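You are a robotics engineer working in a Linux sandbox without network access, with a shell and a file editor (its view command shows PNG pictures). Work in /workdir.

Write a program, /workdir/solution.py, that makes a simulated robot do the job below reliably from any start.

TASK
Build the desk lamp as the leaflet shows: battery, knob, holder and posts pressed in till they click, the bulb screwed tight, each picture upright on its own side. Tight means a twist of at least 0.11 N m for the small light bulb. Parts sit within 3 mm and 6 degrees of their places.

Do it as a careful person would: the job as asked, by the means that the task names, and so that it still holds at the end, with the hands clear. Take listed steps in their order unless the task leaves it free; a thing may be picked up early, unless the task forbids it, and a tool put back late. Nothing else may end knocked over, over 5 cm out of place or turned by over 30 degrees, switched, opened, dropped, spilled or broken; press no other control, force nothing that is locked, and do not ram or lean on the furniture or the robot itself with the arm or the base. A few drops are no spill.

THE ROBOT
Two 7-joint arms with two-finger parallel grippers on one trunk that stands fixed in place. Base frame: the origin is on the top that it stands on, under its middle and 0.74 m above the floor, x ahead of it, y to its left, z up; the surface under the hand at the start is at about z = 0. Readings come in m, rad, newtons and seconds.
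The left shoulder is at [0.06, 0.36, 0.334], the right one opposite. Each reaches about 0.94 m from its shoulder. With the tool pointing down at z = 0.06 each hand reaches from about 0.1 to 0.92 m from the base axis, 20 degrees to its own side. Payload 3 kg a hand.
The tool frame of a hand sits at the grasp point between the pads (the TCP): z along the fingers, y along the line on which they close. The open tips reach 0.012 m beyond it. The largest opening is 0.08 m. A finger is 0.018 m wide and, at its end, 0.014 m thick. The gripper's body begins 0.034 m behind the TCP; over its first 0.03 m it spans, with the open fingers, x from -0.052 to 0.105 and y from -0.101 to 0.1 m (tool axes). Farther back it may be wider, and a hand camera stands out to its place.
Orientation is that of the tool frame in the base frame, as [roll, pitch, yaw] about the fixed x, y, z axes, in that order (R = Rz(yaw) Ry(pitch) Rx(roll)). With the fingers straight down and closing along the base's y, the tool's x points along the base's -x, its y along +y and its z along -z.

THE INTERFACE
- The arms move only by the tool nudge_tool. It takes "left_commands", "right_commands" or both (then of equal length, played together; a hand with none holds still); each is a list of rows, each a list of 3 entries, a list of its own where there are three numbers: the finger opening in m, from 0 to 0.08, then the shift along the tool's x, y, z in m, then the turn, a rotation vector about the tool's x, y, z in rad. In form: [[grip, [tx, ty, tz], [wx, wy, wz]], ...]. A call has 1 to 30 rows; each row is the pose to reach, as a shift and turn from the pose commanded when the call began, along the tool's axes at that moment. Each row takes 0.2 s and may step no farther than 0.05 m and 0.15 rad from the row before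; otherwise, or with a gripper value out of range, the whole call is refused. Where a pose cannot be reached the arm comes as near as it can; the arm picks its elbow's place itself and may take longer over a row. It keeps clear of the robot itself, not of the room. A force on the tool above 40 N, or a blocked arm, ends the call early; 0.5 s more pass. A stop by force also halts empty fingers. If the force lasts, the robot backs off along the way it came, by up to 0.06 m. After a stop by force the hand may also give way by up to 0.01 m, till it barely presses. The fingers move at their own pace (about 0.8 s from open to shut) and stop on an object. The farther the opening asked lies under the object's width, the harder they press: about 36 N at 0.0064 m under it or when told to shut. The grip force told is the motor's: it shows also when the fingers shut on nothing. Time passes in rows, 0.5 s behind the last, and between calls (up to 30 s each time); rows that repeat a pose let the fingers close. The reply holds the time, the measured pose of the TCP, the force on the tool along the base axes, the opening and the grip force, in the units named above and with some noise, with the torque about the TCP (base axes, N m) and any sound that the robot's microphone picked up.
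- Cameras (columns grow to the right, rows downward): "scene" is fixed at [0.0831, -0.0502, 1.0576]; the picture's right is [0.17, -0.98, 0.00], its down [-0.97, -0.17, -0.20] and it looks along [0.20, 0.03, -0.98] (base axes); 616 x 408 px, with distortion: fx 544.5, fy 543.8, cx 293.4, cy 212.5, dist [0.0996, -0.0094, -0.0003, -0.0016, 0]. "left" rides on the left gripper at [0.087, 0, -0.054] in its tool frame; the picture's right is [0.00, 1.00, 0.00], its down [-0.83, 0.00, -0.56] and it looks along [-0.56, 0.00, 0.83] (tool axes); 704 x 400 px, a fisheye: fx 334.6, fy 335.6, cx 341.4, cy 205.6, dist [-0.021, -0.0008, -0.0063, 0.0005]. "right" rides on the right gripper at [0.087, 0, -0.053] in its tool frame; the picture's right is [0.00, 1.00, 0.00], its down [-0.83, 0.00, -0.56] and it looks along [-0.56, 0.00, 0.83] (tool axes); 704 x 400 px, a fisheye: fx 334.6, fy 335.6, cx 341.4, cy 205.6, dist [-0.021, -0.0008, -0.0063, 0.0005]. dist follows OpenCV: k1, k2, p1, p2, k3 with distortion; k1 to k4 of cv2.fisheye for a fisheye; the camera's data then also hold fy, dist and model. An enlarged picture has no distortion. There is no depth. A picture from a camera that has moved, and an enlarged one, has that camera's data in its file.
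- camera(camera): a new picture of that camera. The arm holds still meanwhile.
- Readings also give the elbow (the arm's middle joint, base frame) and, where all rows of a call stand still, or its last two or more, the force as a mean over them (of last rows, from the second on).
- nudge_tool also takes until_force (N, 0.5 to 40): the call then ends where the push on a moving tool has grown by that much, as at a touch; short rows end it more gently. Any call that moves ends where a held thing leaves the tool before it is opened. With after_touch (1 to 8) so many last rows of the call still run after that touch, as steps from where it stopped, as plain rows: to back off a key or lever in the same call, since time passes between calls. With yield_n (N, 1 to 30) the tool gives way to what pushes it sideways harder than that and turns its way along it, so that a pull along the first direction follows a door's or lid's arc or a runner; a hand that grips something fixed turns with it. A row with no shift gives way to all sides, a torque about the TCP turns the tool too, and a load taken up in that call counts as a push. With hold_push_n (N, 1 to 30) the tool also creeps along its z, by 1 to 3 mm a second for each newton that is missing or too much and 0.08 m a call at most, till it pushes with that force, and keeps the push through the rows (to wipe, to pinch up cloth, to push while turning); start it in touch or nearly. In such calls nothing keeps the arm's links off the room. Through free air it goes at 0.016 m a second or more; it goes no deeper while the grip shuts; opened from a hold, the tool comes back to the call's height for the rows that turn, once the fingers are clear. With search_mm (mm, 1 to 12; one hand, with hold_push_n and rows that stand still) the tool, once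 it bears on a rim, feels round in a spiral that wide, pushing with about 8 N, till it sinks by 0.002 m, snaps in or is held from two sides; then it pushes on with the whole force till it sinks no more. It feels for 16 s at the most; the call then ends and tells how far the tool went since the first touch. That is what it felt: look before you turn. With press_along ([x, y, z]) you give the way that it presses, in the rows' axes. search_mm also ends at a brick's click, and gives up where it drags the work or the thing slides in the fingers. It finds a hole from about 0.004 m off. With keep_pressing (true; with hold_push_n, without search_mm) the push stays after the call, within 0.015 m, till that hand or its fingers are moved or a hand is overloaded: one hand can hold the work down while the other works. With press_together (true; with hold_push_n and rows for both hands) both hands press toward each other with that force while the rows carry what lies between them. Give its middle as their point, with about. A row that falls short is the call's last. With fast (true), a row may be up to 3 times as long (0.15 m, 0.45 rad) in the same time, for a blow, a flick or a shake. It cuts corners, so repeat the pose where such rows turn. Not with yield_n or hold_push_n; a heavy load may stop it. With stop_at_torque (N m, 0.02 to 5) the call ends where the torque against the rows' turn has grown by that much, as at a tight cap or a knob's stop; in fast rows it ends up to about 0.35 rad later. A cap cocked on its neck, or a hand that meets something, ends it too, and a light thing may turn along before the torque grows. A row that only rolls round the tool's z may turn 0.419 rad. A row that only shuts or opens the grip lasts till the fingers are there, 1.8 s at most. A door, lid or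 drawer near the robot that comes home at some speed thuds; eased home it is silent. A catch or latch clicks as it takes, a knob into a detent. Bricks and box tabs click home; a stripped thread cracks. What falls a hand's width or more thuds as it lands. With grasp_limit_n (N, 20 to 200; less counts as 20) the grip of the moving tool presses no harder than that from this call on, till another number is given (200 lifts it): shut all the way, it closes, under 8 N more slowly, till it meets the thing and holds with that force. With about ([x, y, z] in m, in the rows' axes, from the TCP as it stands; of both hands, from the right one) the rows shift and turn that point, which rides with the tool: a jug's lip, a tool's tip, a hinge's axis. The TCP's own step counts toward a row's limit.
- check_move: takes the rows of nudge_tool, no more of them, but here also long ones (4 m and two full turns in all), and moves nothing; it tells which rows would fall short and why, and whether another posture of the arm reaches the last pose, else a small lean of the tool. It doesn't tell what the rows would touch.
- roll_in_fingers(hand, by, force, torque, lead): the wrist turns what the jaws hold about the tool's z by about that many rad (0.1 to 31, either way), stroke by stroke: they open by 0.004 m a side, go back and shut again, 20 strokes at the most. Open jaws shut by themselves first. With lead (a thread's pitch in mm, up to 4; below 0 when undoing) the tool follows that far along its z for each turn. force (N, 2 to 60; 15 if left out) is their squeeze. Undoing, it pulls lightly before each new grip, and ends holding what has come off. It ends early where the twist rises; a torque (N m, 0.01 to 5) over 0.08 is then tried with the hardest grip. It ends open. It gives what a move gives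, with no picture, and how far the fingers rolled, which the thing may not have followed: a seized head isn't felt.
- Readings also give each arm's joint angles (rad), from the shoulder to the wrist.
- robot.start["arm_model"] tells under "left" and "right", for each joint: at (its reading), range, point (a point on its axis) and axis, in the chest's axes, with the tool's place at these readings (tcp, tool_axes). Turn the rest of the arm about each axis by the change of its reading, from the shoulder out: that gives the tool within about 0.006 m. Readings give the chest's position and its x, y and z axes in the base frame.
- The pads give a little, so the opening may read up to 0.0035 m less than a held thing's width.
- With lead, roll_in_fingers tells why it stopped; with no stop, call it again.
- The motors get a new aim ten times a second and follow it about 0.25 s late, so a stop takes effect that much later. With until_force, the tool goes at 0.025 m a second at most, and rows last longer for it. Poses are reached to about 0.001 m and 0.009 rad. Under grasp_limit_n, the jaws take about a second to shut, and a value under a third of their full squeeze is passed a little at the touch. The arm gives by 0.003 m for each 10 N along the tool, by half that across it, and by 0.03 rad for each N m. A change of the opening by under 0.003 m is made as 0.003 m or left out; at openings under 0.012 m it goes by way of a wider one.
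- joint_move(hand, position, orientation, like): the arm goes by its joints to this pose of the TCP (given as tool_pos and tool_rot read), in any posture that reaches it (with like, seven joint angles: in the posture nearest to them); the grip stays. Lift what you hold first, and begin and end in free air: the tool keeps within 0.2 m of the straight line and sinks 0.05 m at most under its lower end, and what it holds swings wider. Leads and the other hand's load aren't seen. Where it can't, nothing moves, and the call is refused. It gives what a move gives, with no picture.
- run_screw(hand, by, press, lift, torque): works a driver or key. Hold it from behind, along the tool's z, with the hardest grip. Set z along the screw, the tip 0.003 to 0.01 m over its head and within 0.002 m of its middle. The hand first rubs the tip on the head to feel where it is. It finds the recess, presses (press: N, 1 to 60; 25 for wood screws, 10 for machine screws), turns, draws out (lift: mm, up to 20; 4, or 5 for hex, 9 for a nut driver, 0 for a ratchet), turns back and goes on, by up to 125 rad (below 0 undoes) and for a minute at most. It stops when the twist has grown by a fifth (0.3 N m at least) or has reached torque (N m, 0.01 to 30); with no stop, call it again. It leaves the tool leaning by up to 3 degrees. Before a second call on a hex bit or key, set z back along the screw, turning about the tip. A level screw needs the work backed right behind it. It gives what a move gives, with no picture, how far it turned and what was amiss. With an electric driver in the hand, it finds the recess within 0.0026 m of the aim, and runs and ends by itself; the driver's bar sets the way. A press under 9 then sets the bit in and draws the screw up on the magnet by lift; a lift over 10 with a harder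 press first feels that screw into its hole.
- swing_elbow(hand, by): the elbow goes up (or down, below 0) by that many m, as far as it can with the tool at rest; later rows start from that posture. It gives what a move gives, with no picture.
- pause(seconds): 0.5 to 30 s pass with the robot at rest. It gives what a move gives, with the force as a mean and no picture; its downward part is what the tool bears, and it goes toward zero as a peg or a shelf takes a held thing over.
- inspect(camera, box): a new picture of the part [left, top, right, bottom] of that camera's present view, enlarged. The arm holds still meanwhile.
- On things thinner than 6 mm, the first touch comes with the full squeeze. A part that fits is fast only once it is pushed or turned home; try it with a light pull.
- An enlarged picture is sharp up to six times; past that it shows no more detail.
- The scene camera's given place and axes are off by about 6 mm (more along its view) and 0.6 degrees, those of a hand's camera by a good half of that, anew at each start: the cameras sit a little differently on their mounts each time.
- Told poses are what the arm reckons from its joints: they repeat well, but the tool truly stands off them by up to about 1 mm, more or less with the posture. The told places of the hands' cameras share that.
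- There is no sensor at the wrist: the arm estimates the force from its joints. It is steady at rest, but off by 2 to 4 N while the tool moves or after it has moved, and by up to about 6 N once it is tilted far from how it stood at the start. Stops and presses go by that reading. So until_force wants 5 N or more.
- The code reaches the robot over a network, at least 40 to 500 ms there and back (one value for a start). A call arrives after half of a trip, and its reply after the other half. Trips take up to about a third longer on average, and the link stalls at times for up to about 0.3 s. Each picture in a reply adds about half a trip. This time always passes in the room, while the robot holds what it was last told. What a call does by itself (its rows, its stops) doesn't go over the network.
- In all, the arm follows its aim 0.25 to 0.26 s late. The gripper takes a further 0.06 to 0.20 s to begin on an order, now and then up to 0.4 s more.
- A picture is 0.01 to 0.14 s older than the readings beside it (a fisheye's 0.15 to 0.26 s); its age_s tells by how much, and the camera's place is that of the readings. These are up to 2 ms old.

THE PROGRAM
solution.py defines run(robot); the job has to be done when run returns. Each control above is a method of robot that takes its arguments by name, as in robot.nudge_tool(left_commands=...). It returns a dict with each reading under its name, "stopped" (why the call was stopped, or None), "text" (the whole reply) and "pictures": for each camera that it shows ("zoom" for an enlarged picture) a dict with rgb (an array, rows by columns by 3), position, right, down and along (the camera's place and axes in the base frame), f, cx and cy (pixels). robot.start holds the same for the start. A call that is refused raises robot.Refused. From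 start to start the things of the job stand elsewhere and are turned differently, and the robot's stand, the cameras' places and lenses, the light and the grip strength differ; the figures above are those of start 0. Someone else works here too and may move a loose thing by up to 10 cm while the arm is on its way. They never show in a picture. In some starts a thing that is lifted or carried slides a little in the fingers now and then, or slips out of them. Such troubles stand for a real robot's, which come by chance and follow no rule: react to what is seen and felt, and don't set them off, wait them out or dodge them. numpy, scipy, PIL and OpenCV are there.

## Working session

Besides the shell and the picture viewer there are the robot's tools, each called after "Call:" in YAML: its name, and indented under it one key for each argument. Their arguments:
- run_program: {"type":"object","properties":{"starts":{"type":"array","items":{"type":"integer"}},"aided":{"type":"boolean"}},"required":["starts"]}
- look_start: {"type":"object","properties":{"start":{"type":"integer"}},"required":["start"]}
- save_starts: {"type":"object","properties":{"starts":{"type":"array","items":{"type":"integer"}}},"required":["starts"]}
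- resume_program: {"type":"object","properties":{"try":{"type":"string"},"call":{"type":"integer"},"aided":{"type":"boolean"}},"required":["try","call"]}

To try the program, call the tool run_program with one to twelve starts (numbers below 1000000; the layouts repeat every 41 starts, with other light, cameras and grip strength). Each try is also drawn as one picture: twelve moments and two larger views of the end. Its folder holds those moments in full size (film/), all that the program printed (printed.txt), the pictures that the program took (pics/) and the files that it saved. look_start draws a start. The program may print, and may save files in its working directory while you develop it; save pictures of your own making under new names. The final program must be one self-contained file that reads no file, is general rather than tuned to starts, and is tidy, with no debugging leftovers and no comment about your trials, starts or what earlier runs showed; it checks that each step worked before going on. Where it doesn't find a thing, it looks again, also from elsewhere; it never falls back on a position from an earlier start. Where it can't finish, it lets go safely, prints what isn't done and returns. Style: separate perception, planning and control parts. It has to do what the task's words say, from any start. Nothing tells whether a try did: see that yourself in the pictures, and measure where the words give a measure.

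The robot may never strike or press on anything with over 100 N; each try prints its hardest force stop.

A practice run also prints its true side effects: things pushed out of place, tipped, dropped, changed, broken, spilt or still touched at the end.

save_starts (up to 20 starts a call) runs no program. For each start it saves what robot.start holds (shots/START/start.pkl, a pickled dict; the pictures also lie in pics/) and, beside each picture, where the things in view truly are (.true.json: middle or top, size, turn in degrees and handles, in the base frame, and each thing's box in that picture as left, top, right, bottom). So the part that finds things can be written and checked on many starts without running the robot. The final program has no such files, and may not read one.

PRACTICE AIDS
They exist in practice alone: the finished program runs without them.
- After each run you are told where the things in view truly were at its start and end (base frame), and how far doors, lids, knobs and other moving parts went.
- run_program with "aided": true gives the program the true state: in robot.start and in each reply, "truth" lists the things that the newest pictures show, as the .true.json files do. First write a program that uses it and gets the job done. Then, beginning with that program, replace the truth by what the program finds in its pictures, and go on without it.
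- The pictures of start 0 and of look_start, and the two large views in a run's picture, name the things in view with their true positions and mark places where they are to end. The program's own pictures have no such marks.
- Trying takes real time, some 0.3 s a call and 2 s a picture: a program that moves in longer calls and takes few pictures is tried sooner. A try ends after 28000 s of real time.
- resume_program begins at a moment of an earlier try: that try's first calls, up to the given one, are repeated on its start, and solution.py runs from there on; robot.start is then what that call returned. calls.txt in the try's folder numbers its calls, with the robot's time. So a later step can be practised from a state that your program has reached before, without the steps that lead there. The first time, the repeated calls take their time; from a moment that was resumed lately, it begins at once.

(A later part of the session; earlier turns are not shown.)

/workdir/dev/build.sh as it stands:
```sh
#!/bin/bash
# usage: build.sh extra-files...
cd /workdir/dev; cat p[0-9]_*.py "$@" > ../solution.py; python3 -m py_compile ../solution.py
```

```bash
cd /workdir/dev; cat p6_moves.py
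```

```text
# ======================================================================================
# Planning: the parts, how each may be held, and the way from where it lies to its seat
# ======================================================================================

@dataclass
class Grasp:
    """The tool's pose in a part's frame, the part's width between the pads, and the cost of a poor hold."""
    pose: np.ndarray
    width: float
    handicap: float = 0.0

    @property
    def opening(self):
        return min(self.width + 0.011, 0.08)

    @property
    def gape(self):
        """The opening at which the fingers leave the camera a clear view of the part."""
        return max(self.opening, 0.06)


@dataclass
class Part:
    """`seats` are equally right poses on the base; the part first meets its place `entry` above them.

    Once in the mouth, it is drawn back along its x by `draw`, so that what juts out ahead clears the rim."""
    name: str
    shape: Shape
    seats: list
    grasps: list
    entry: float
    fit: str = "loose"
    draw: float = 0.0


def pinches(height, width, turns, pitches, rolls=(0,), yaw=0, back=0, handicap=0.0):
    """Grasps at a height on a part's axis: turned about it in steps, pitched, rolled and drawn back (mm, degrees)."""
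    return [Grasp(shift(z=height * MM) @ turn(z=math.radians(yaw + 360 * k / turns)) @ FINGERS_DOWN
                  @ turn(y=math.radians(pitch)) @ turn(z=math.radians(roll)) @ shift(z=-back * MM), width * MM, handicap)
            for k in range(turns) for pitch in pitches for roll in rolls]


def seats(x, y, z, turns, yaw=0.0):
    return [flat_pose(x * MM, y * MM, yaw + 2 * math.pi * k / turns, z * MM) for k in range(turns)]


def panel(name, x, y):
    by_edges = [grasp for height in (50, 30, 70) for grasp in pinches(height, 71, 2, (90, -90), yaw=90, back=9)]
    return Part(name, PANELS[name], seats(x, LAMP_AXIS_Y + y, DECK, 2, math.pi / 2 if x else 0.0),
                pinches(100, 3, 2, (0, 15, -15)) + by_edges, 110 * MM, "slide")


SIDEWAYS, UPSIDE_DOWN = (60, 75, 90, 105, 120, -60, -75, -90, -105, -120), (180, 160, -160)
POST_NAMES = [f"post {k + 1}" for k in range(4)]
STEPS = [
    Part("battery", BATTERY, seats(CLIP_X, CONTROLS_Y, DECK, 1),
         pinches(14, 26.5, 2, (0, 10, -10, 20, -20, 30)) + pinches(17.5, 48.5, 2, (0, 12, -12, 25), yaw=90)
         + pinches(22, 26.5, 2, (0,), handicap=4.0) + pinches(7, 48.5, 2, UPSIDE_DOWN + SIDEWAYS, yaw=90, back=4),
         9 * MM, "click", 2.4 * MM),
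    Part("knob", KNOB, seats(SHAFT_X, CONTROLS_Y, 24.5, 12),
         pinches(14, 23.6, 12, (0, 25, -20)) + pinches(3, 23.6, 12, UPSIDE_DOWN + SIDEWAYS), 11 * MM, "click"),
    Part("holder", HOLDER, seats(0, LAMP_AXIS_Y, DECK, 4),
         pinches(23, 28, 24, (0,)) + pinches(0, 28, 24, UPSIDE_DOWN + SIDEWAYS) + pinches(13, 28, 24, SIDEWAYS)
         + pinches(7.5, 37, 24, (90,), (90, -90)), 11 * MM, "click"),
    Part("bulb", BULB, seats(0, LAMP_AXIS_Y, DECK + 10.7, 12),
         pinches(46, 35, 12, (0,)) + pinches(7, 13.4, 24, SIDEWAYS) + pinches(43.5, 35, 24, SIDEWAYS, (0, 20, -20)), 15 * MM, "screw"),
    *[Part(name, POST, seats(x, y, DECK, 4), pinches(100, 16, 4, (0, 15, -15))
           + [grasp for height in (55, 30, 70) for grasp in pinches(height, 16, 4, SIDEWAYS)], 11 * MM, "click")
      for name, (x, y) in zip(POST_NAMES, POST_HOLES)],
    panel("tree", 0, 40), panel("rocket", -40, 0), panel("star", 40, 0), panel("heart", 0, -40),
    Part("roof", ROOF, seats(0, LAMP_AXIS_Y, DECK + 110, 4), pinches(19.5, 18, 12, (0, 25, -20)), 9 * MM)]


@dataclass
class Reach:
    """A way for a hand to bring a grasp to a part's pose, or to `short` over it.

    The arm goes by its joints to `posture`, where the tool stands at `before`, and then straight on."""
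    hand: str
    grasp: Grasp
    pose: np.ndarray
    before: np.ndarray
    short: float = 0.0
    posture: np.ndarray = None
    cost: float = math.inf

    @property
    def tool(self):
        return shift(z=self.short) @ self.pose @ self.grasp.pose


@dataclass
class Choice:
    """A reach to pick a part up, with the cost of the whole way to its seat and the changes of grasp on that way."""
    reach: Reach = None
    cost: float = math.inf
    changes: float = math.inf


def cheapest(options):
    return min(options, key=lambda option: option.cost, default=None)


def camera_pose(target, distance, azimuth, slant):
    """A camera that faces the target along the azimuth, slanted from straight down."""
    return shift(*target) @ turn(z=azimuth) @ turn(y=-slant) @ shift(z=distance) @ FINGERS_DOWN @ turn(z=math.pi / 2)


class Tactics:
    """Chooses grasps, seats, places to hand a part over or to lay it down, and places to look from."""

    STAND_OFF, HOVER, STROKE = 0.06, 0.035, 1.9
    LENS = np.array([0.087, 0.0, -0.054])

    def __init__(self, planner):
        self.planner, self.world = planner, planner.world
        self.parked = {hand: planner.body(hand, planner.homes[hand], hand_spheres(0.08))[0] for hand in HANDS}
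        self.tried = []

    def dislike(self, hand, tool):
        """The cost of reaching over to the other arm's side, and of doing again what has failed before."""
        across = -np.sign(self.planner.chains[hand].shoulder[1]) * tool[1, 3]
        repeats = sum(failed.hand == hand and np.abs(failed.tool - tool).max() < 0.05 for failed in self.tried)
        return 10 * max(0.0, across - 0.08) + 1.5 * repeats

    def feasible(self, reaches, skip=(), alone=True):
        """Those of the reaches that are free, with their postures and costs filled in."""
        out = []
        for reach in reaches:
            reach.cost = math.inf
        for hand, width in sorted({(reach.hand, reach.grasp.width) for reach in reaches}):
            group = [reach for reach in reaches if (reach.hand, reach.grasp.width) == (hand, width)]
            balls = np.vstack([hand_spheres(group[0].grasp.opening), finger_spheres(width)])
            paths = np.array([np.linspace(reach.before, reach.tool, 5) for reach in group])
            room = self.planner.hand_room(paths.reshape(-1, 4, 4), balls, skip).reshape(-1, 5).min(1)
            free = np.flatnonzero(room > 0.5 * MM)
            postures, costs = self.planner.postures(hand, paths[free, ::2], self.parked[OTHER[hand]] if alone else None)
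            for k, posture, cost in zip(free, postures, costs):
                group[k].posture = posture[0]
                group[k].cost = cost + 1.5 * max(0.0, 1 - room[k] / 0.012) + self.dislike(hand, group[k].tool)
            out += [reach for reach in group if math.isfinite(reach.cost)]
        return sorted(out, key=lambda reach: reach.cost)

    def hidden_share(self, eye, thing):
        """How much of a thing is hidden from the eye by others."""
        points = (thing.corners + thing.middle) / 2
        return np.any([other.hides(eye, points) for other in self.world.others() if other.pose is not thing.pose], axis=0).mean()

    def lift_needed(self, tool, grasp, ground=0.0):
        """By how much the open fingers at a tool pose have to be raised to clear the ground."""
        return max(0.0, ground + 0.3 * MM - self.planner.headroom(tool[None], finger_spheres(grasp.opening))[0])

    def picks(self, part, pose):
        """The ways to take hold of a part that rests at a pose, the fingers drawn back where the ground is near."""
        reaches, lowest = [], apply(pose, part.shape.points)[:, 2].min()
        for grasp in part.grasps:
            tool = pose @ grasp.pose
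            if tool[2, 2] > -0.8 or abs(tool[2, 1]) > 0.35:
                continue
            back = self.lift_needed(tool, grasp, lowest + MM if lowest > 0.01 else 0.0) / -tool[2, 2]
            if back < min(0.008, 0.0105 - apply(inv(grasp.pose), part.shape.points)[:, 2].min()):
                grasp = replace(grasp, pose=grasp.pose @ shift(z=-back))
                reaches += [Reach(hand, grasp, pose, pose @ grasp.pose @ shift(z=-self.STAND_OFF)) for hand in HANDS]
        reaches = self.feasible(reaches, [part.name])
        for reach in reaches:
            reach.cost += 2.5 * lean_of(reach.tool @ FINGERS_DOWN) + reach.grasp.handicap
            reach.cost += 2 * self.hidden_share(apply(reach.before, self.LENS), Thing(part.shape, pose))
        return sorted(reaches, key=lambda reach: reach.cost)

    def seatings(self, part, hand, grasps):
        """The ways in which a hand could seat the part by one of the grasps, or set it in to be pressed home."""
        upright = [grasp for grasp in grasps if lean_of(grasp.pose @ FINGERS_DOWN) < 0.6]
        poses = [self.world.things["base"].pose @ seat for seat in part.seats]
        reaches = self.feasible([Reach(hand, grasp, pose, shift(z=part.entry + self.HOVER) @ pose @ grasp.pose, short)
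                                 for grasp in upright for pose in poses
                                 for short in ((0.0, part.entry - 0.003) if part.fit == "click" else (0.0,))], [part.name])
        for reach in reaches:
            reach.cost += (4 if part.fit == "screw" else 1) * lean_of(reach.tool @ FINGERS_DOWN) + 3 * (reach.short > 0)
        return sorted(reaches, key=lambda reach: reach.cost)

    def backdrop(self, reach, end):
        """The tool pose nearest to a reach's start at which the camera sees a point of the load against bare table."""
        eye = apply(reach.before, self.LENS)
        rays = apply(reach.before, end + box(0.04, 0.008, 0)) - eye
        behind = np.linspace(eye + rays, eye + rays * eye[2] / -rays[:, 2:], 12).reshape(-1, 3)
        steps = np.arange(-0.18, 0.19, 0.03)
        shifts = np.array([shift(x, y) for x in steps for y in steps])
        bare = room_to_boxes(carry(shifts, np.c_[behind, np.full(len(behind), 0.012)]), self.world.boxes()) > 0
        raised = reach.before @ inv(reach.grasp.pose)
        options = self.feasible([Reach(reach.hand, reach.grasp, by @ raised, reach.before) for by in shifts[bare]])
        best = min(options, key=lambda option: option.cost + 30 * gap(option.tool, reach.before)[0], default=None)
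        return best.tool if best else reach.before

    def stroke(self, hand, joints, axis, opening):
        """A free arc through which a hand can turn about its own axis.

        Returns the angle at which it begins, counted from the tool pose `axis`, and its length."""
        middle = self.planner.chains[hand].roll_to(joints, 0.0)
        angles = np.arange(np.clip(middle - 1.6, -3.0, 0), max(middle + 1.4, 0.01), 0.05)
        room = self.planner.hand_room(axis @ np.array([turn(z=a) for a in angles]), hand_spheres(opening), ["bulb"])
        blocked = angles[room < min(0.004, room[np.argmin(np.abs(angles))])]
        first, last = max(blocked[blocked < 0] + 0.05, default=angles[0]), min(blocked[blocked > 0] - 0.05, default=angles[-1])
        length = float(np.clip(last - first, 0.1, self.STROKE))
        return max(first, min(middle - length / 2, last - length)), length

    def clearance(self, one, other):
        """The least room between two hands on one part, as each of them comes to its grasp, shuts, opens and leaves."""
        shut, swept = [], []
        for grasp in (one, other):
            path = np.array([grasp.pose @ shift(z=-back) for back in np.linspace(0, self.STAND_OFF, 6)])
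            shut.append(carry(path[:1], hand_spheres(grasp.width))[0])
            swept.append(np.vstack([*carry(path, finger_spheres(grasp.opening)), *carry(path[-1:], finger_spheres(grasp.gape))]))
        return min(room_between(shut[0], np.vstack([shut[1], swept[1]])), room_between(shut[1], swept[0]))

    def partners(self, held, grasps):
        """Those grasps that the other hand can come to while the part is held by `held`, with the room at its palm."""
        giver = carry(held.pose[None], hand_spheres(held.opening))[0]
        rooms = [(grasp, room_between(carry(grasp.pose[None], PALM_SPHERES), giver)[0]) for grasp in grasps]
        return [(grasp, room) for grasp, room in rooms if room > 0.005 and self.clearance(held, grasp) > 3 * MM]

    def final_grasps(self, part):
        """For each hand, the part's grasps by which it could seat it."""
        return {hand: list({id(r.grasp): r.grasp for r in self.seatings(part, hand, part.grasps)}.values()) for hand in HANDS}

    def pick(self, part, pose, finals):
        """The best way to pick a part up, going by what it takes from there to its seat."""
        best = Choice()
        for reach in self.picks(part, pose) if any(finals.values()) else []:
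            if best.cost < reach.cost:
                break
            if seating := cheapest(self.seatings(part, reach.hand, [reach.grasp])):
                choice = Choice(reach, reach.cost + seating.cost, 0)
            elif partners := self.partners(reach.grasp, finals[OTHER[reach.hand]]):
                choice = Choice(reach, reach.cost + 4 - 30 * min(max(room for _, room in partners), 0.025), 1)
            else:
                choice = Choice(reach, reach.cost + 8, 2) if self.world.carriers.get(part.name) is None else best
            best = cheapest([best, choice])
        return best

    def meeting(self, part, giver, held, finals):
        """Where two hands can pass a part: the giver's reach and the taker's, or None."""
        taker = OTHER[giver]
        places = [shift(x, y, z) @ turn(z=yaw) @ turn(y=tilt) for z in (0.17, 0.23, 0.3) for x in (0.3, 0.38, 0.46)
                  for y in (-0.06, 0.06) for yaw in (0, 0.5, -0.5) for tilt in (0, -0.4)]
        partners = self.partners(held, finals[taker])
        for grasp, _ in sorted(partners, key=lambda p: -min(p[1], 0.025) - 0.02 * abs(p[0].pose[:3, 1] @ held.pose[:3, 1]))[:3]:
            along = {giver: held.pose[:3, 2], taker: grasp.pose[:3, 2]}
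            across = unit(along["right"] - along["left"])
            ahead = unit(np.cross(across, 1e-3 * held.pose[:3, 0] - along["right"] - along["left"]))
            frame = shift(*grasp.pose[:3, 3])
            frame[:3, :3] = np.c_[ahead, across, np.cross(ahead, across)]
            pairs = [[Reach(hand, g, place @ inv(frame), place @ inv(frame) @ g.pose @ shift(z=-self.STAND_OFF))
                      for hand, g in ((giver, held), (taker, grasp))] for place in places]
            self.feasible([reach for pair in pairs for reach in pair], [part.name], alone=False)
            for give, take in sorted(pairs, key=lambda pair: pair[0].cost + pair[1].cost + 5 * pair[1].tool[2, 3]):
                if math.isfinite(give.cost + take.cost) and self._apart(give, take):
                    return give, take
        return None

    def _apart(self, *reaches):
        """Whether two arms keep their links off each other at the ends of their reaches."""
        bodies, links = [], []
        for reach in reaches:
            chain = self.planner.chains[reach.hand]
            q = chain.solve(reach.tool[None], reach.posture)[0]
            bodies.append(self.planner.body(reach.hand, q, PALM_SPHERES))
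            links.append(chain.spheres_at(q))
        return min(room_between(links[0], bodies[1])[0], room_between(links[1], bodies[0])[0]) > 0.03

    def laying(self, part, hand, held, poses):
        """The ways to lay the held part down at one of the poses, or to let it go just over it."""
        reaches = [Reach(hand, held, pose, shift(z=self.HOVER) @ pose @ held.pose, self.lift_needed(pose @ held.pose, held))
                   for pose in poses]
        return self.feasible([reach for reach in reaches if reach.short < 0.008], [part.name])

    def free_spots(self, part):
        """Places on the table with room for the part, the best first."""
        spots = np.array([(x, y, 0.012, 0.0) for x in np.arange(0.16, 0.58, 0.03) for y in np.arange(-0.3, 0.36, 0.03)])
        room = room_to_boxes(spots[:, None], self.world.boxes([part.name]), 0.2) - part.shape.radius
        merit = np.minimum(room, 0.06) - 0.1 * np.linalg.norm(spots[:, :2] - (0.36, 0.0), axis=1)
        return [spots[k, :2] for k in np.argsort(-merit) if room[k] > 0.008]

    def resting_place(self, part, hand, held, finals):
        """A free place on the table from which the held part can be taken further, or None."""
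        spins = np.array([turn(z=k * math.pi / 12) for k in range(24)])
        rests = (np.array(TUMBLES[part.shape])[:, None] @ spins).reshape(-1, 4, 4)
        rests = rests[np.abs((rests[:, 2, :3] @ part.shape.points.T).min(1) + rests[:, 2, 3]) < 0.3 * MM]
        steepest = rests[np.argmin((rests @ held.pose)[:, 2, 2])]
        rests = [turn(z=k * math.pi / 4) @ steepest for k in range(8) if (steepest @ held.pose)[2, 2] < -0.75]
        for spot in self.free_spots(part)[:12]:
            poses = [shift(*(spot - apply(rest, part.shape.middle)[:2])) @ rest for rest in rests]
            for reach in self.laying(part, hand, held, poses):
                if self.pick(part, reach.pose, finals).changes < 2:
                    return reach
        return None

    def shove(self, part):
        """A push of open fingers on a side of the base that makes room to fit the part.

        Returns the reach to the push's start and the shift of the base, or None."""
        world, lamp = self.world, ["base", *self.world.riders("base")]
        base, options = world.things["base"], []
        for distance, side in itertools.product((0.025, 0.05, 0.075, 0.1), range(4)):
            facing, (depth, breadth) = turn(z=side * math.pi / 2), np.roll(BASE.high[:2], side)
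            way = (base.pose @ facing)[:3, 0]
            sweep = np.array([shift(*way * distance * share) for share in np.linspace(0.3, 1.1, 5)])
            if room_to_boxes(carry(sweep, thing_spheres(base)), world.boxes(lamp)).min() < 0.002:
                continue
            grasps = [Grasp(facing @ shift(-depth - 0.018, along, 0.018) @ turn(z=flip) @ FINGERS_DOWN, 0.08)
                      for along in np.linspace(-1, 1, 5) * (breadth - 0.055) for flip in (0, math.pi)]
            starts = self.feasible([Reach(hand, grasp, base.pose, shift(z=0.06) @ base.pose @ grasp.pose)
                                    for hand in HANDS for grasp in grasps])
            pushes = [Reach(start.hand, start.grasp, shift(*way * (distance + 0.009)) @ base.pose, start.tool) for start in starts]
            if self.feasible(pushes, lamp):
                start, push = min(zip(starts, pushes), key=lambda pair: pair[0].cost + pair[1].cost)
                world.move("base", shift(*way * distance) @ base.pose)
                options.append((self.pick(part, world.things[part.name].pose, self.final_grasps(part)).cost
                                + 0.3 * push.cost + 10 * distance, start, way * distance))
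                world.move("base", base.pose)
        cost, *best = min(options, key=lambda option: option[0], default=(math.inf,))
        return best if math.isfinite(cost) else None

    def vantages(self, hand, cameras, mount, balls, other=None):
        """Those camera poses that the hand can take up, as (cost, camera pose, posture)."""
        tools, other = np.array(cameras) @ inv(mount), self.parked[OTHER[hand]] if other is None else other
        free = np.flatnonzero((self.planner.hand_room(tools, balls) > 0.03) & (room_between(carry(tools, balls), other) > 0.05))
        postures, costs = self.planner.postures(hand, tools[free, None], other)
        return [(cost, cameras[k], q[0]) for k, q, cost in zip(free, postures, costs) if math.isfinite(cost)]
```

```bash
cd /workdir/dev; cat log.sh; cat x_debug.py; for s in 2 6 7 8 10 11; do echo == $s; ./log.sh 027_start$s; done
```

```text
#!/bin/bash
# usage: log.sh run first-call last-call     (or: log.sh run  -> setbacks only)
f=/workdir/runs/$1/log.txt; [ -f $f ] || f=/workdir/runs/$1/printed.txt
if [ -z "$2" ]; then awk '/^ *[0-9]+ +[0-9.]+ /{c=$1} /^Setback|^=====|Error/{ if ($0!=p) printf "[%s] %s; ", c, ($1=="=====" ? $2 $3 : $0); p=$0}' $f | sed 's/Setback: //g; s/after//g' | cut -c1-${W:-900}; echo; exit; fi
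awk -v a=$2 -v b=$3 '/^ *[0-9]+ +[0-9.]+ /{c=$1} c>=a && c<=b' $f | grep -v "${X:-joint_move.*g [0-9]* *$\|pause}" | sed -E 's/nudge_tool //; s/stopped in row ([0-9]+) \((left|right) hand\): /STOP\1 /g; s/the force on the tool changed by as much as was asked[^{]*/force /; s/\{.STOP[^,}]*//; s/ +/ /g; s/\[ /[/g; s/until_force/uf/; s/([0-9]\.[0-9])[0-9]+([] ])/\1\2/3g' | cut -c1-${W:-190}


# ---- development hooks (not part of the final program) ----
import pickle, time, sys, traceback, os
np.set_printoptions(precision=2, suppress=True, linewidth=170)
_D = dict(calls=0, fits=0, crew=None, t0=time.time())
_logf = open('log.txt', 'w', buffering=1); _print0 = print
def print(*a, **k):
    _print0(*a, **k, file=_logf)
    if str(a[0]).startswith(('Stopped', 'The lamp')): _print0(*a)
def _who(n=2):
    f = sys._getframe(n); names = []
    while f and len(names) < 6:
        if f.f_code.co_name not in ('act', 'play', 'glide', 'steer', 'swing', '_act', 'rise', '_moved', 'rest', 'set_grip', '<genexpr>', '<module>', 'run', '_run', 'wrapper'): names.append(f.f_code.co_name)
        f = f.f_back
    return names[0] if names else ''
_act0 = Link.act
def _act(self, control, **a):
    _D['calls'] += 1
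    r = _act0(self, control, **a)
    if r.get('truth'):
        with open('truth.pkl', 'ab') as f: pickle.dump((_D['calls'], r['truth']), f)
    if control == 'inspect':
        if r.get('heard'): print('     heard at inspect', r['heard'])
        return r
    hand = a.get('hand') or ('left' if 'left_commands' in a else 'right' if 'right_commands' in a else _D.get('hand', 'left'))
    _D['hand'] = hand
    extra = {k: v[:60] if isinstance(v, str) else v for k, v in r.items() if k not in _D.setdefault('keys', set(self.robot.start)) and k not in ('truth',) and 'mean force' not in k and 'joints allow' not in k and not k.startswith('stop')}
    opts = {k: v for k, v in a.items() if k not in ('left_commands', 'right_commands', 'position', 'orientation', 'like', 'hand', 'seconds')}
    rows = a.get(hand + '_commands')
    print('%4d %6.1f %-9s %-5s %-10s' % (_D['calls'], r['clock'], _who(), hand, control[:10]), np.array(r[hand + '_tool_pos']) * 1e3, 'F', np.array(r[hand + '_force']).round(1),
          'Mz %.2f w %.1f g %.0f' % (r[hand + '_torque'][2], r[hand + '_grip_width'] * 1e3, r[hand + '_grasp_force']),
          ('rows %d %s' % (len(rows), np.r_[rows[-1][1], rows[-1][2]] * 1e3)) if rows else '', opts or '', extra or '', (r['stopped'] or '').replace('the force on the tool changed by as much as was asked', 'force').split('; the commanded')[0])
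    with open('texts.txt', 'a') as f: f.write('--- %d %s\n%s\n' % (_D['calls'], control, r['text']))
    return r
Link.act = _act
_snap0 = Eye.snap
def _snap(self, *a, **k):
    v = _snap0(self, *a, **k); v.call = _D['calls']; v.hand = self.arm.hand; v.tool = self.arm.pose
    return v
Eye.snap = _snap
def _name(shape):
    for k, v in list(globals().items()) + list(PANELS.items()):
        if v is shape: return k
    return shape.pieces and [(type(p).__name__, p.points, p.colour, p.traced) for p in shape.pieces]
_refine0 = refine
def refine(views, thing, frame, spread, reach, blockers=()):
    pose, match = _refine0(views, thing, frame, spread, reach, blockers)
    who = sys._getframe(1).f_code.co_name
    who = sys._getframe(2).f_code.co_name if who == 'settle' else who
    if who not in ('respin', 'spot', 'find_leaflet', 'in_fingers', 'in_seat', 'study'): _record(who, views, thing, frame, spread, reach, blockers, pose, match)
    return pose, match
_inf0 = in_fingers
def in_fingers(view, held, tool, spread=IN_HAND):
    pose, match = _inf0(view, held, tool, spread); _record('gauge' if spread is IN_HAND else 'taker', [view], held, tool, spread, .002, [], pose, match); return pose, match
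_ins0 = in_seat
def in_seat(view, thing, blockers, spread=SEATED):
    pose, match = _ins0(view, thing, blockers, spread); _record('confirm' if spread is SEATED else 'berth', [view], thing, thing.pose, spread, .003, blockers, pose, match); return pose, match
_study0 = study
def study(views, lead, known):
    t0 = time.process_time(); find = _study0(views, lead, known); print('     study score %.2f at' % find.score, find.thing.middle * 1e3, 'z axis', find.thing.pose[:3, 2], '%.0fs' % (time.process_time() - t0))
    for v in views: _record('study', [v], lead, lead.pose, TUMBLED, .005, known, find.thing.pose, match_of(v, lead.shape, find.thing.pose, known))
    return find
_leads0 = leads
def leads(views, shape, known):
    t0 = time.process_time(); out = _leads0(views, shape, known); print('     leads', [(t.middle[:2] * 1e3).round().tolist() for t in out[:6]], '%.0fs' % (time.process_time() - t0)); return out
def _record(who, views, thing, frame, spread, reach, blockers, pose, match):
        _D['fits'] += 1; v = views[-1]
        d = step_of(inv(frame) @ pose @ inv(thing.pose) @ frame)
        print('     fit %d (call %d) %s %s match %.2f moved' % (_D['fits'], v.call, who, str(_name(thing.shape))[:8], match), d * 1e3)
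        with open('fits.pkl', 'ab') as f:
            pickle.dump(dict(n=_D['fits'], call=v.call, who=who, shape=_name(thing.shape), prior=thing.pose, pose=pose, frame=frame, spread=spread, reach=reach, match=match,
                             blockers=[(_name(b.shape), b.pose) for b in blockers], hands=[(_name(b.shape), b.pose) for b in v.hands], cam=v.pose, f=v.f, c=v.centre, tool=v.tool,
                             balance=v.balance, jpg=cv2.imencode('.jpg', v.rgb, [cv2.IMWRITE_JPEG_QUALITY, 97])[1]), f)
_wide0 = Scout.wide_views
def _wide(self, survey):
    vs = _wide0(self, survey)
    for v in vs:
        with open('wide.pkl', 'ab') as f:
            pickle.dump(dict(call=v.call, hands=[(_name(b.shape), b.pose) for b in v.hands], cam=v.pose, f=v.f, c=v.centre, balance=v.balance, jpg=cv2.imencode('.jpg', v.rgb, [cv2.IMWRITE_JPEG_QUALITY, 97])[1]), f)
    return vs
Scout.wide_views = _wide
_run0 = run
def run(robot):
    try: _run0(robot)
    except Exception:
        print('Error', traceback.format_exc()); _print0(traceback.format_exc()[-600:])
    print('===== end after call', _D['calls'], 'cpu %.0f real %.0f' % (time.process_time(), time.time() - _D['t0']))
_fit0 = Builder.fit
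def _fit(self, part):
    _D['crew'] = self.crew
    c = self.crew
    print('=====', part.name, 'after call', _D['calls'], 'cpu %.0f real %.0f' % (time.process_time(), time.time() - _D['t0']))
    state = dict(things={n: (_name(t.shape), t.pose) for n, t in c.world.things.items()}, carriers=dict(c.world.carriers), wall=c.world.right_wall, calls=_D['calls'],
                 eyes={h: (e.mount, e.balance, {k: v for k, v in e.lens.items()}) for h, e in c.eyes.items()}, start={k: v for k, v in c.link.robot.start.items() if k != 'pictures'} if 'start' not in _D else _D['start'],
                 grips={h: a.grip for h, a in c.arms.items()}, part=part.name)
    pickle.dump(state, open('state_%s.pkl' % part.name.replace(' ', ''), 'wb'))
    return _fit0(self, part)
Builder.fit = _fit
def _shape(n): return PANELS[n] if n in PANELS else globals()[n]
def restore(robot, path):
    st = pickle.load(open(path, 'rb')); _D['start'] = st['start']; _D['calls'] = st['calls']
    now = dict(robot.start)
    robot.start.setdefault('arm_model', st['start']['arm_model'])
    robot.start['pictures'] = {h: st['eyes'][h][2] for h in HANDS}
    for k, v in st['start'].items(): robot.start.setdefault(k, v)
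    b = Builder(robot); c = b.crew
    c.link.act('pause', seconds=.5)
    for h in HANDS:
        c.eyes[h].mount, c.eyes[h].balance, _ = st['eyes'][h]; c.arms[h].grip = st['grips'][h]; c.arms[h].aim = c.arms[h].pose
    for n, (s, p) in st['things'].items(): c.world.put(n, Thing(_shape(s), p), st['carriers'][n])
    c.world.right_wall = st['wall']
    return b, [p.name for p in STEPS].index(st['part'])

== 2
[66] battery; [104] the battery didn't go in; [147] knob; [192] holder; [305] bulb; [446] post1; [492] post2; [536] post3; [576] post4; [614] tree; [655] rocket; [694] star; [733] heart; [774] roof; [821] end; 

== 6
[61] battery; [100] knob; [152] holder; [221] bulb; [382] post1; [425] post2; [469] post3; [507] post4; [548] tree; [592] rocket; [636] star; [677] heart; [720] roof; [768] end; 

== 7
[63] battery; [103] knob; [146] holder; [208] bulb; [380] post1; [426] post2; [466] post3; [510] post4; [550] tree; [611] rocket; [648] star; [705] heart; [761] roof; [813] end; 

== 8
[67] battery; [111] knob; [161] holder; [170] the holder isn't where it was; [284] bulb; [435] post1; [477] post2; [517] post3; [555] post4; [600] tree; [639] rocket; [676] star; [713] heart; [753] roof; [798] end; 

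== 10
[63] battery; [103] knob; [145] holder; [210] bulb; [379] post1; [422] post2; [466] post3; [509] post4; [551] tree; [591] rocket; [628] star; [665] heart; [706] roof; [750] end; 

== 11
[64] battery; [107] knob; [148] holder; [158] the left arm fell short; [298] bulb; [446] post1; [487] post2; [531] post3; [569] post4; [612] tree; [654] rocket; [711] star; [768] heart; [823] roof; [867] end; 
```

```bash
cd /workdir/dev; W=200 ./log.sh 027_start2 85 147
```

```text
 86 179.4 line_up left [440.4 39.3 59.8] F [-0.8 1.2 -1.3] Mz 0.18 w 26.0 g 33 rows 1 [0.86 -0. 16.2 4.1 -11.5 -3.2] {'uf': 8.0} 
 fit 13 (call 88) locate BASE match 0.76 moved [0.11 0.0 0.2 0.4 3.2 -0.5]
 fit 14 (call 89) gauge BATTERY match 0.74 moved [-0.04 -0.0 0.0 0.2 -3.0 0.6]
 90 182.6 line_up left [441.7 38.5 51.3] F [0.5 0.4 -1.9] Mz 0.04 w 26.0 g 33 rows 1 [-0.28 0.6 8.4 0.4 3.6 4.6] {'uf': 8.0} 
 92 184.7 home_in left [439.9 38.2 50.8] F [0.7 0.6 -2.2] Mz 0.01 w 26.0 g 34 rows 1 [-0.27 -0.7 -0.0 0.3 3.6 -4.3] 
 93 186.4 home_in left [440.7 38.5 45.4] F [0.6 0.6 -1.1] Mz -0.01 w 26.0 g 34 rows 5 [0.06 0.0 6. -0. -0. 0. ] 
 95 189.2 lower left [440.5 38.6 44.3] F [1. 1.2 -0.8] Mz -0.15 w 26.0 g 32 rows 10 [0.14 0.0 13. -0. 0. 0. ] {'uf': 8.0} STOP5 force
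 97 191.3 relax left [440.5 38.6 44.3] F [0.9 1.2 -1. ] Mz -0.17 w 26.0 g 33 rows 1 [0. 0. 0. 0. -0. -0.] 
 98 192.6 draw_back left [438.8 35.8 44.5] F [0.2 2. -2.3] Mz -0.11 w 26.0 g 33 rows 3 [-2.4 -0. 0.02 0. -0. -0. ] 
 99 196.1 insert left [439.7 34.8 38.7] F [0.4 -1.5 2.6] Mz -0.03 w 26.2 g 33 rows 15 [0.2 0.04 22.0 0. -0. -0. ] {'uf': 32.0} STOP14 force
 101 198.2 relax left [439.7 34.8 38.7] F [0.4 -1.6 2.5] Mz -0.01 w 26.2 g 32 rows 1 [-0. -0. 0. -0.01 0.9 -2. ] 
 fit 15 (call 103) gauge BATTERY match 0.77 moved [0.2 0.29 -4.2 42.2 34.9 -1.5]
 104 200.9 insert left [439.4 36.6 49.8] F [-0.5 0. -1.6] Mz -0.07 w 26.2 g 33 rows 1 [-0.07 -0.0 -12.3 0. 0. -0. ] 
Setback: the battery didn't go in
 fit 16 (call 107) locate BASE match 0.77 moved [0.05 -1.6 0.2 0.8 2.3 -15.6]
 fit 17 (call 108) gauge BATTERY match 0.76 moved [0.24 0.0 -0.0 -2.4 -1.6 -0.0]
 109 206.1 line_up left [439.1 35.7 55.6] F [-0.1 0.4 -0.6] Mz -0.11 w 26.2 g 33 rows 1 [-0.86 -0.6 18.9 2.6 -3.4 11.4] {'uf': 8.0} 
 fit 18 (call 111) locate BASE match 0.76 moved [0.1 0.02 0.1 0.9 2.4 -0.0]
 fit 19 (call 112) gauge BATTERY match 0.77 moved [-0.16 -0.0 0.0 -0.7 -1.3 -0.1]
 113 209.4 line_up left [440.3 36.3 47.1] F [1.3 0.4 -1.6] Mz 0.08 w 26.0 g 33 rows 1 [0.78 0.0 8.2 7.1 7.4 3.0] {'uf': 8.0} 
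 115 211.5 home_in left [438.9 35.8 47.2] F [0.7 0.1 -1.3] Mz 0.02 w 26.0 g 33 rows 1 [-0.4 -0.53 0.1 -4.7 2.3 4.8] 
 116 213.2 home_in left [439.3 35.6 41.6] F [0.6 1.2 -2.1] Mz 0.02 w 26.0 g 33 rows 5 [0.25 -0.2 5.9 0. -0. -0. ] 
 118 216.1 home_in left [440.3 36. 41.7] F [0.3 0.4 -1.5] Mz 0.17 w 26.0 g 32 rows 5 [0.35 0.1 -0.0 0. 0. -0. ] 
 120 218.9 home_in left [439.5 36. 41.2] F [0.2 1.8 -2.4] Mz 0.06 w 26.0 g 33 rows 5 [-0.21 -0.3 -0.0 0. 0. -0. ] 
 122 222.0 lower left [439.9 35.4 37.4] F [1.4 0.2 4.1] Mz 0.04 w 26.0 g 33 rows 6 [0.29 -0.2 6.9 0. 0. -0. ] {'uf': 8.0} 
 123 230.6 insert left [442.8 35.7 33.3] F [1.9 -0.5 -1.6] Mz 0.03 w 26.0 g 33 rows 5 [0. 0. 0. 0. 0. -0.] {'hold_push_n': 12.0, 'search_mm': 2.5, 'press_along': [0.039989334186634154, -0.045540403105
 125 232.7 relax left [442.5 36.1 33.2] F [0.2 1.4 -1.6] Mz 0.10 w 26.0 g 32 rows 1 [0.22 -0.4 0.0 1.9 1.0 -0.9] 
 126 234.0 draw_back left [441. 34.9 33.1] F [3.2 2.4 -2.2] Mz -0.14 w 26.0 g 33 rows 3 [-2.4 0.07 0.0 -0. -0. -0. ] 
 127 235.9 insert left [440.5 34.7 32.7] F [-0.7 1.4 -1.3] Mz -0.11 w 26.0 g 33 rows 6 [0.33 -0.3 8.9 -0. -0. -0. ] {'uf': 19.2} STOP6 force
 129 237.9 relax left [440.3 34.9 33.3] F [-0.4 0.5 -1.4] Mz -0.07 w 26.0 g 33 rows 1 [0.03 -0.1 -0.4 -7. -2. -0.0] 
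 fit 20 (call 131) gauge BATTERY match 0.64 moved [-0.27 -0.0 0.2 -7.0 -8.4 4.9]
 132 240.9 let_go left [440.5 34.8 33.6] F [1.1 0.2 -0.7] Mz -0.08 w 36.7 g 0 rows 1 [0. 0. 0. -0. -0. -0.] 
 133 242.2 let_go left [440. 35.1 93.2] F [1.4 0.2 -2. ] Mz -0.05 w 37.0 g 0 rows 3 [-2.1 2.01 -59.9 -0. -0. -0. ] 
 135 244.2 return_to left [440.1 35.1 93. ] F [1.4 0.3 -2.1] Mz -0.04 w 37.0 g 0 rows 1 [-0.13 0.4 -0.0 7. 2. 0.0] 
 fit 21 (call 137) locate BASE match 0.78 moved [1.74 0.7 0.2 0.0 1.6 -29.0]
 138 246.6 press_home left [433.2 33.1 89.4] F [0.4 0.6 -1.7] Mz 0.03 w 37.0 g 0 rows 1 [-5.26 -5.8 3.6 7. 2. 0.0] 
 139 247.9 press_home left [432.9 33. 89.1] F [0.3 0.6 -1.8] Mz 0.03 w 0.0 g 26 rows 1 [-0. 0. 0. -0. 0. 0.] 
 141 251.7 press_home left [432.6 33.1 50.9] F [0.4 2. -1.4] Mz -0.05 w 0.0 g 26 rows 2 [1.16 -1.4 41.7 -5. -2. -0.0] {'uf': 8.0} {'heard': 'snap'} STOP2 force
 142 253.4 draw_back left [430.7 28.3 50.9] F [1.2 1.1 -1.4] Mz -0.08 w 0.0 g 26 rows 5 [-4.8 0.01 0.1 0. 0. -0. ] 
 144 256.8 press_home left [431.1 27.5 49.4] F [-4.8 6. 27.6] Mz -0.01 w 0.0 g 25 rows 8 [0.71 -0.8 13.9 0. 0. -0. ] {'uf': 32.0} 
 145 257.9 press_home left [429.9 28.9 87.3] F [0.4 0.9 -1.4] Mz -0.12 w 0.0 g 26 rows 2 [-1.65 1.4 -49.9 0. 0. -0. ] 
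 146 259.2 press_home left [430.4 28.8 87.5] F [1.1 0.9 -2. ] Mz -0.13 w 40.0 g 0 rows 1 [0. 0. 0. 0. 0. -0.] 
 fit 22 (call 148) locate BASE match 0.78 moved [0.03 -0.0 0.3 0.1 2.0 -0.2]
 fit 23 (call 149) confirm BATTERY match 0.62 moved [0.48 -0.5 0.8 -0.0 -13.6 -0.0]
===== knob after call 149 cpu 49 real 309
```

```bash
cd /workdir/dev; W=200 ./log.sh 027_start7 598 611; echo; W=200 ./log.sh 027_start11 695 711;  echo; W=200 ./log.sh 027_start11 148 162
```

```text
 600 1165.3 return_to left [272.4 144.4 180.3] F [0.1 -0.2 1.6] Mz 0.01 w 13.8 g 0 rows 1 [-0.3 -0.24 -0.1 2.2 -0.0 -0.9] 
 fit 79 (call 602) locate [('Solid match 0.73 moved [0.39 -0.2 0.1 1.3 0.7 1.3]
 603 1168.5 press_home left [267.5 136.8 182.8] F [-1. -0.6 1.4] Mz 0.18 w 13.8 g 0 rows 1 [6.97 -5.4 -1.0 1. 0. -0. ] 
 604 1169.8 press_home left [267.7 137. 183.3] F [-1. -0.6 1.6] Mz 0.14 w 0.0 g 20 rows 1 [-0. 0. 0. 0. 0. -0.] 
 606 1173.7 press_home left [268.3 136.2 142.5] F [-1.8 -1. 6.6] Mz 0.24 w 0.0 g 19 rows 2 [-11.32 -0.0 40.7 1.5 -0.0 -1.9] {'uf': 8.0} 
 608 1176.8 press_home left [269.1 136.5 142.5] F [-1.4 0.1 7.6] Mz 0.17 w 0.0 g 20 rows 8 [-4.14 0.6 14.7 1.5 0.9 -1.9] {'uf': 12.0} STOP4 force
 609 1178.3 press_home left [269.1 136.7 191.3] F [0.6 0.7 1.9] Mz 0.08 w 0.0 g 19 rows 3 [12.66 -0.2 -48.3 -0. -0. 0. ] 
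 610 1179.8 press_home left [269.2 136.7 191.3] F [0.5 0.7 1.5] Mz 0.15 w 39.9 g 0 rows 1 [0. -0. 0. -0. -0. 0.] 
 fit 80 (call 612) locate [('Solid match 0.73 moved [-0.42 -0.0 0.0 1.7 2.3 -0.7]
 fit 81 (call 613) confirm tree match 0.80 moved [-0.12 -0.3 0.7 -2.9 -1.3 0.2]
===== rocket after call 613 cpu 77 real 975

 695 1209.3 let_go left [251.8 -9.9 122. ] F [0.2 1.1 0.8] Mz -0.08 w 13.4 g 0 rows 1 [0. 0. -0. -0. -0. 0.] 
 696 1210.6 let_go left [253.2 -11. 181.8] F [-0.8 0.2 0.6] Mz -0.06 w 13.4 g 0 rows 3 [1.38 -0.3 -59.9 -0. -0. 0. ] 
 fit 88 (call 698) locate [('Solid match 0.75 moved [0.68 -0.9 0.1 0.8 0.4 5.3]
 fit 89 (call 699) confirm rocket match 0.89 moved [0.41 0. 2.4 0.0 27.2 -1.6]
 700 1213.4 return_to left [251.8 -10.3 181.8] F [-0.4 0.4 0.7] Mz -0.03 w 13.4 g 0 rows 1 [2.2 0.54 0.0 4. -14. 0.0] 
 fit 90 (call 702) locate [('Solid match 0.74 moved [-0.24 0.1 0.1 0.1 0.0 0.1]
 703 1215.8 press_home left [242.5 -10.6 181.7] F [-0.3 -0.3 1.3] Mz -0.08 w 13.4 g 0 rows 1 [7.65 -5.2 0.7 2. -1. 0. ] 
 704 1216.9 press_home left [242.7 -10.6 181.7] F [-0.3 -0.2 1.3] Mz -0.08 w 0.0 g 30 rows 1 [0. 0. 0. 0. -0. -0.] 
 706 1220.4 press_home left [242.8 -12. 141.1] F [0.5 2.1 6.5] Mz -0.01 w 0.0 g 31 rows 2 [-1.19 -0.4 42.4 2. -1. 0. ] {'uf': 8.0} 
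 708 1223.0 press_home left [243.6 -12.3 141.1] F [-0.5 0.1 4.3] Mz -0.03 w 0.0 g 30 rows 8 [0.28 0.7 15.8 -3.0 5.0 1.9] {'uf': 12.0} STOP4 force
 709 1224.0 press_home left [242.2 -10.8 190. ] F [-0.4 -0.4 1. ] Mz -0.11 w 0.0 g 30 rows 2 [1. -0.43 -49.9 0. -0. -0. ] 
 710 1225.5 press_home left [242.5 -11.2 190.7] F [-0.4 -0.5 0.6] Mz -0.10 w 40.0 g 0 rows 1 [0. -0. 0. 0. -0. -0.] 
 fit 91 (call 712) locate [('Solid match 0.73 moved [0.12 0.1 -0. 1.4 1.1 0.2 ]
 fit 92 (call 713) confirm rocket match 0.77 moved [0.03 0.0 0.7 2.7 5.1 -1.2]
===== star after call 713 cpu 131 real 1111

 fit 22 (call 149) locate BASE match 0.87 moved [0.17 -0.2 0.1 0.6 1.1 0.8]
 fit 23 (call 150) confirm KNOB match 0.91 moved [-0.05 -0.0 0.6 3.1 12.1 -0.7]
===== holder after call 150 cpu 52 real 311
 151 276.9 travel right [365.5 26. 198.9] F [-0.9 1.4 0.5] Mz -0.01 w 32.8 g 0 rows 4 [0.9 0.04 -100. 0. -0. -0. ] 
 158 293.1 travel left [200.2 -307.7 99.1] F [1.1 0.4 1.7] Mz -0.07 w 36.7 g 0 rows 6 [0.07 -36.9 135.0 0. -0. -0. ] {'uf': 10.0} {'left hand out of reach, approached as far as the arm can': "row 6 (r
Setback: the left arm fell short
 159 294.9 travel left [199.6 -307.4 119.1] F [0.4 -1.2 1.5] Mz -0.07 w 36.7 g 0 rows 1 [-0. 5.29 -19.2 -0. 0. -0. ] 
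 161 297.6 travel left [199.9 -308.2 99.8] F [-0.4 0.9 1. ] Mz -0.01 w 36.7 g 0 rows 2 [0.02 -10.5 38.5 -0. 0. 0. ] {'uf': 10.0} {'left hand out of reach, approached as far as the arm can': "row 2 (ro
Setback: the left arm fell short
 162 302.4 travel left [200. -307.4 219.9] F [0.5 0.9 0.1] Mz -0.20 w 36.7 g 0 rows 5 [0.24 31.6 -115.7 0. -0. -0. ] 
```

```bash
cd /workdir/dev; ./build.sh x_debug.py; grep -n "Setback" ../runs/027_start11/log.txt | head; grep -A3 -- "--- 158 " ../runs/027_start11/texts.txt | cut -c1-900
```

```text
154:Setback: the left arm fell short
158:Setback: the left arm fell short
171:Setback: the left arm fell short
204:Setback: the left arm fell short
--- 158 nudge_tool
clock: 293.1
left_tool_pos: [0.2002, -0.3077, 0.0991]
left_tool_rot: [2.874, 0.0, -0.45]
```

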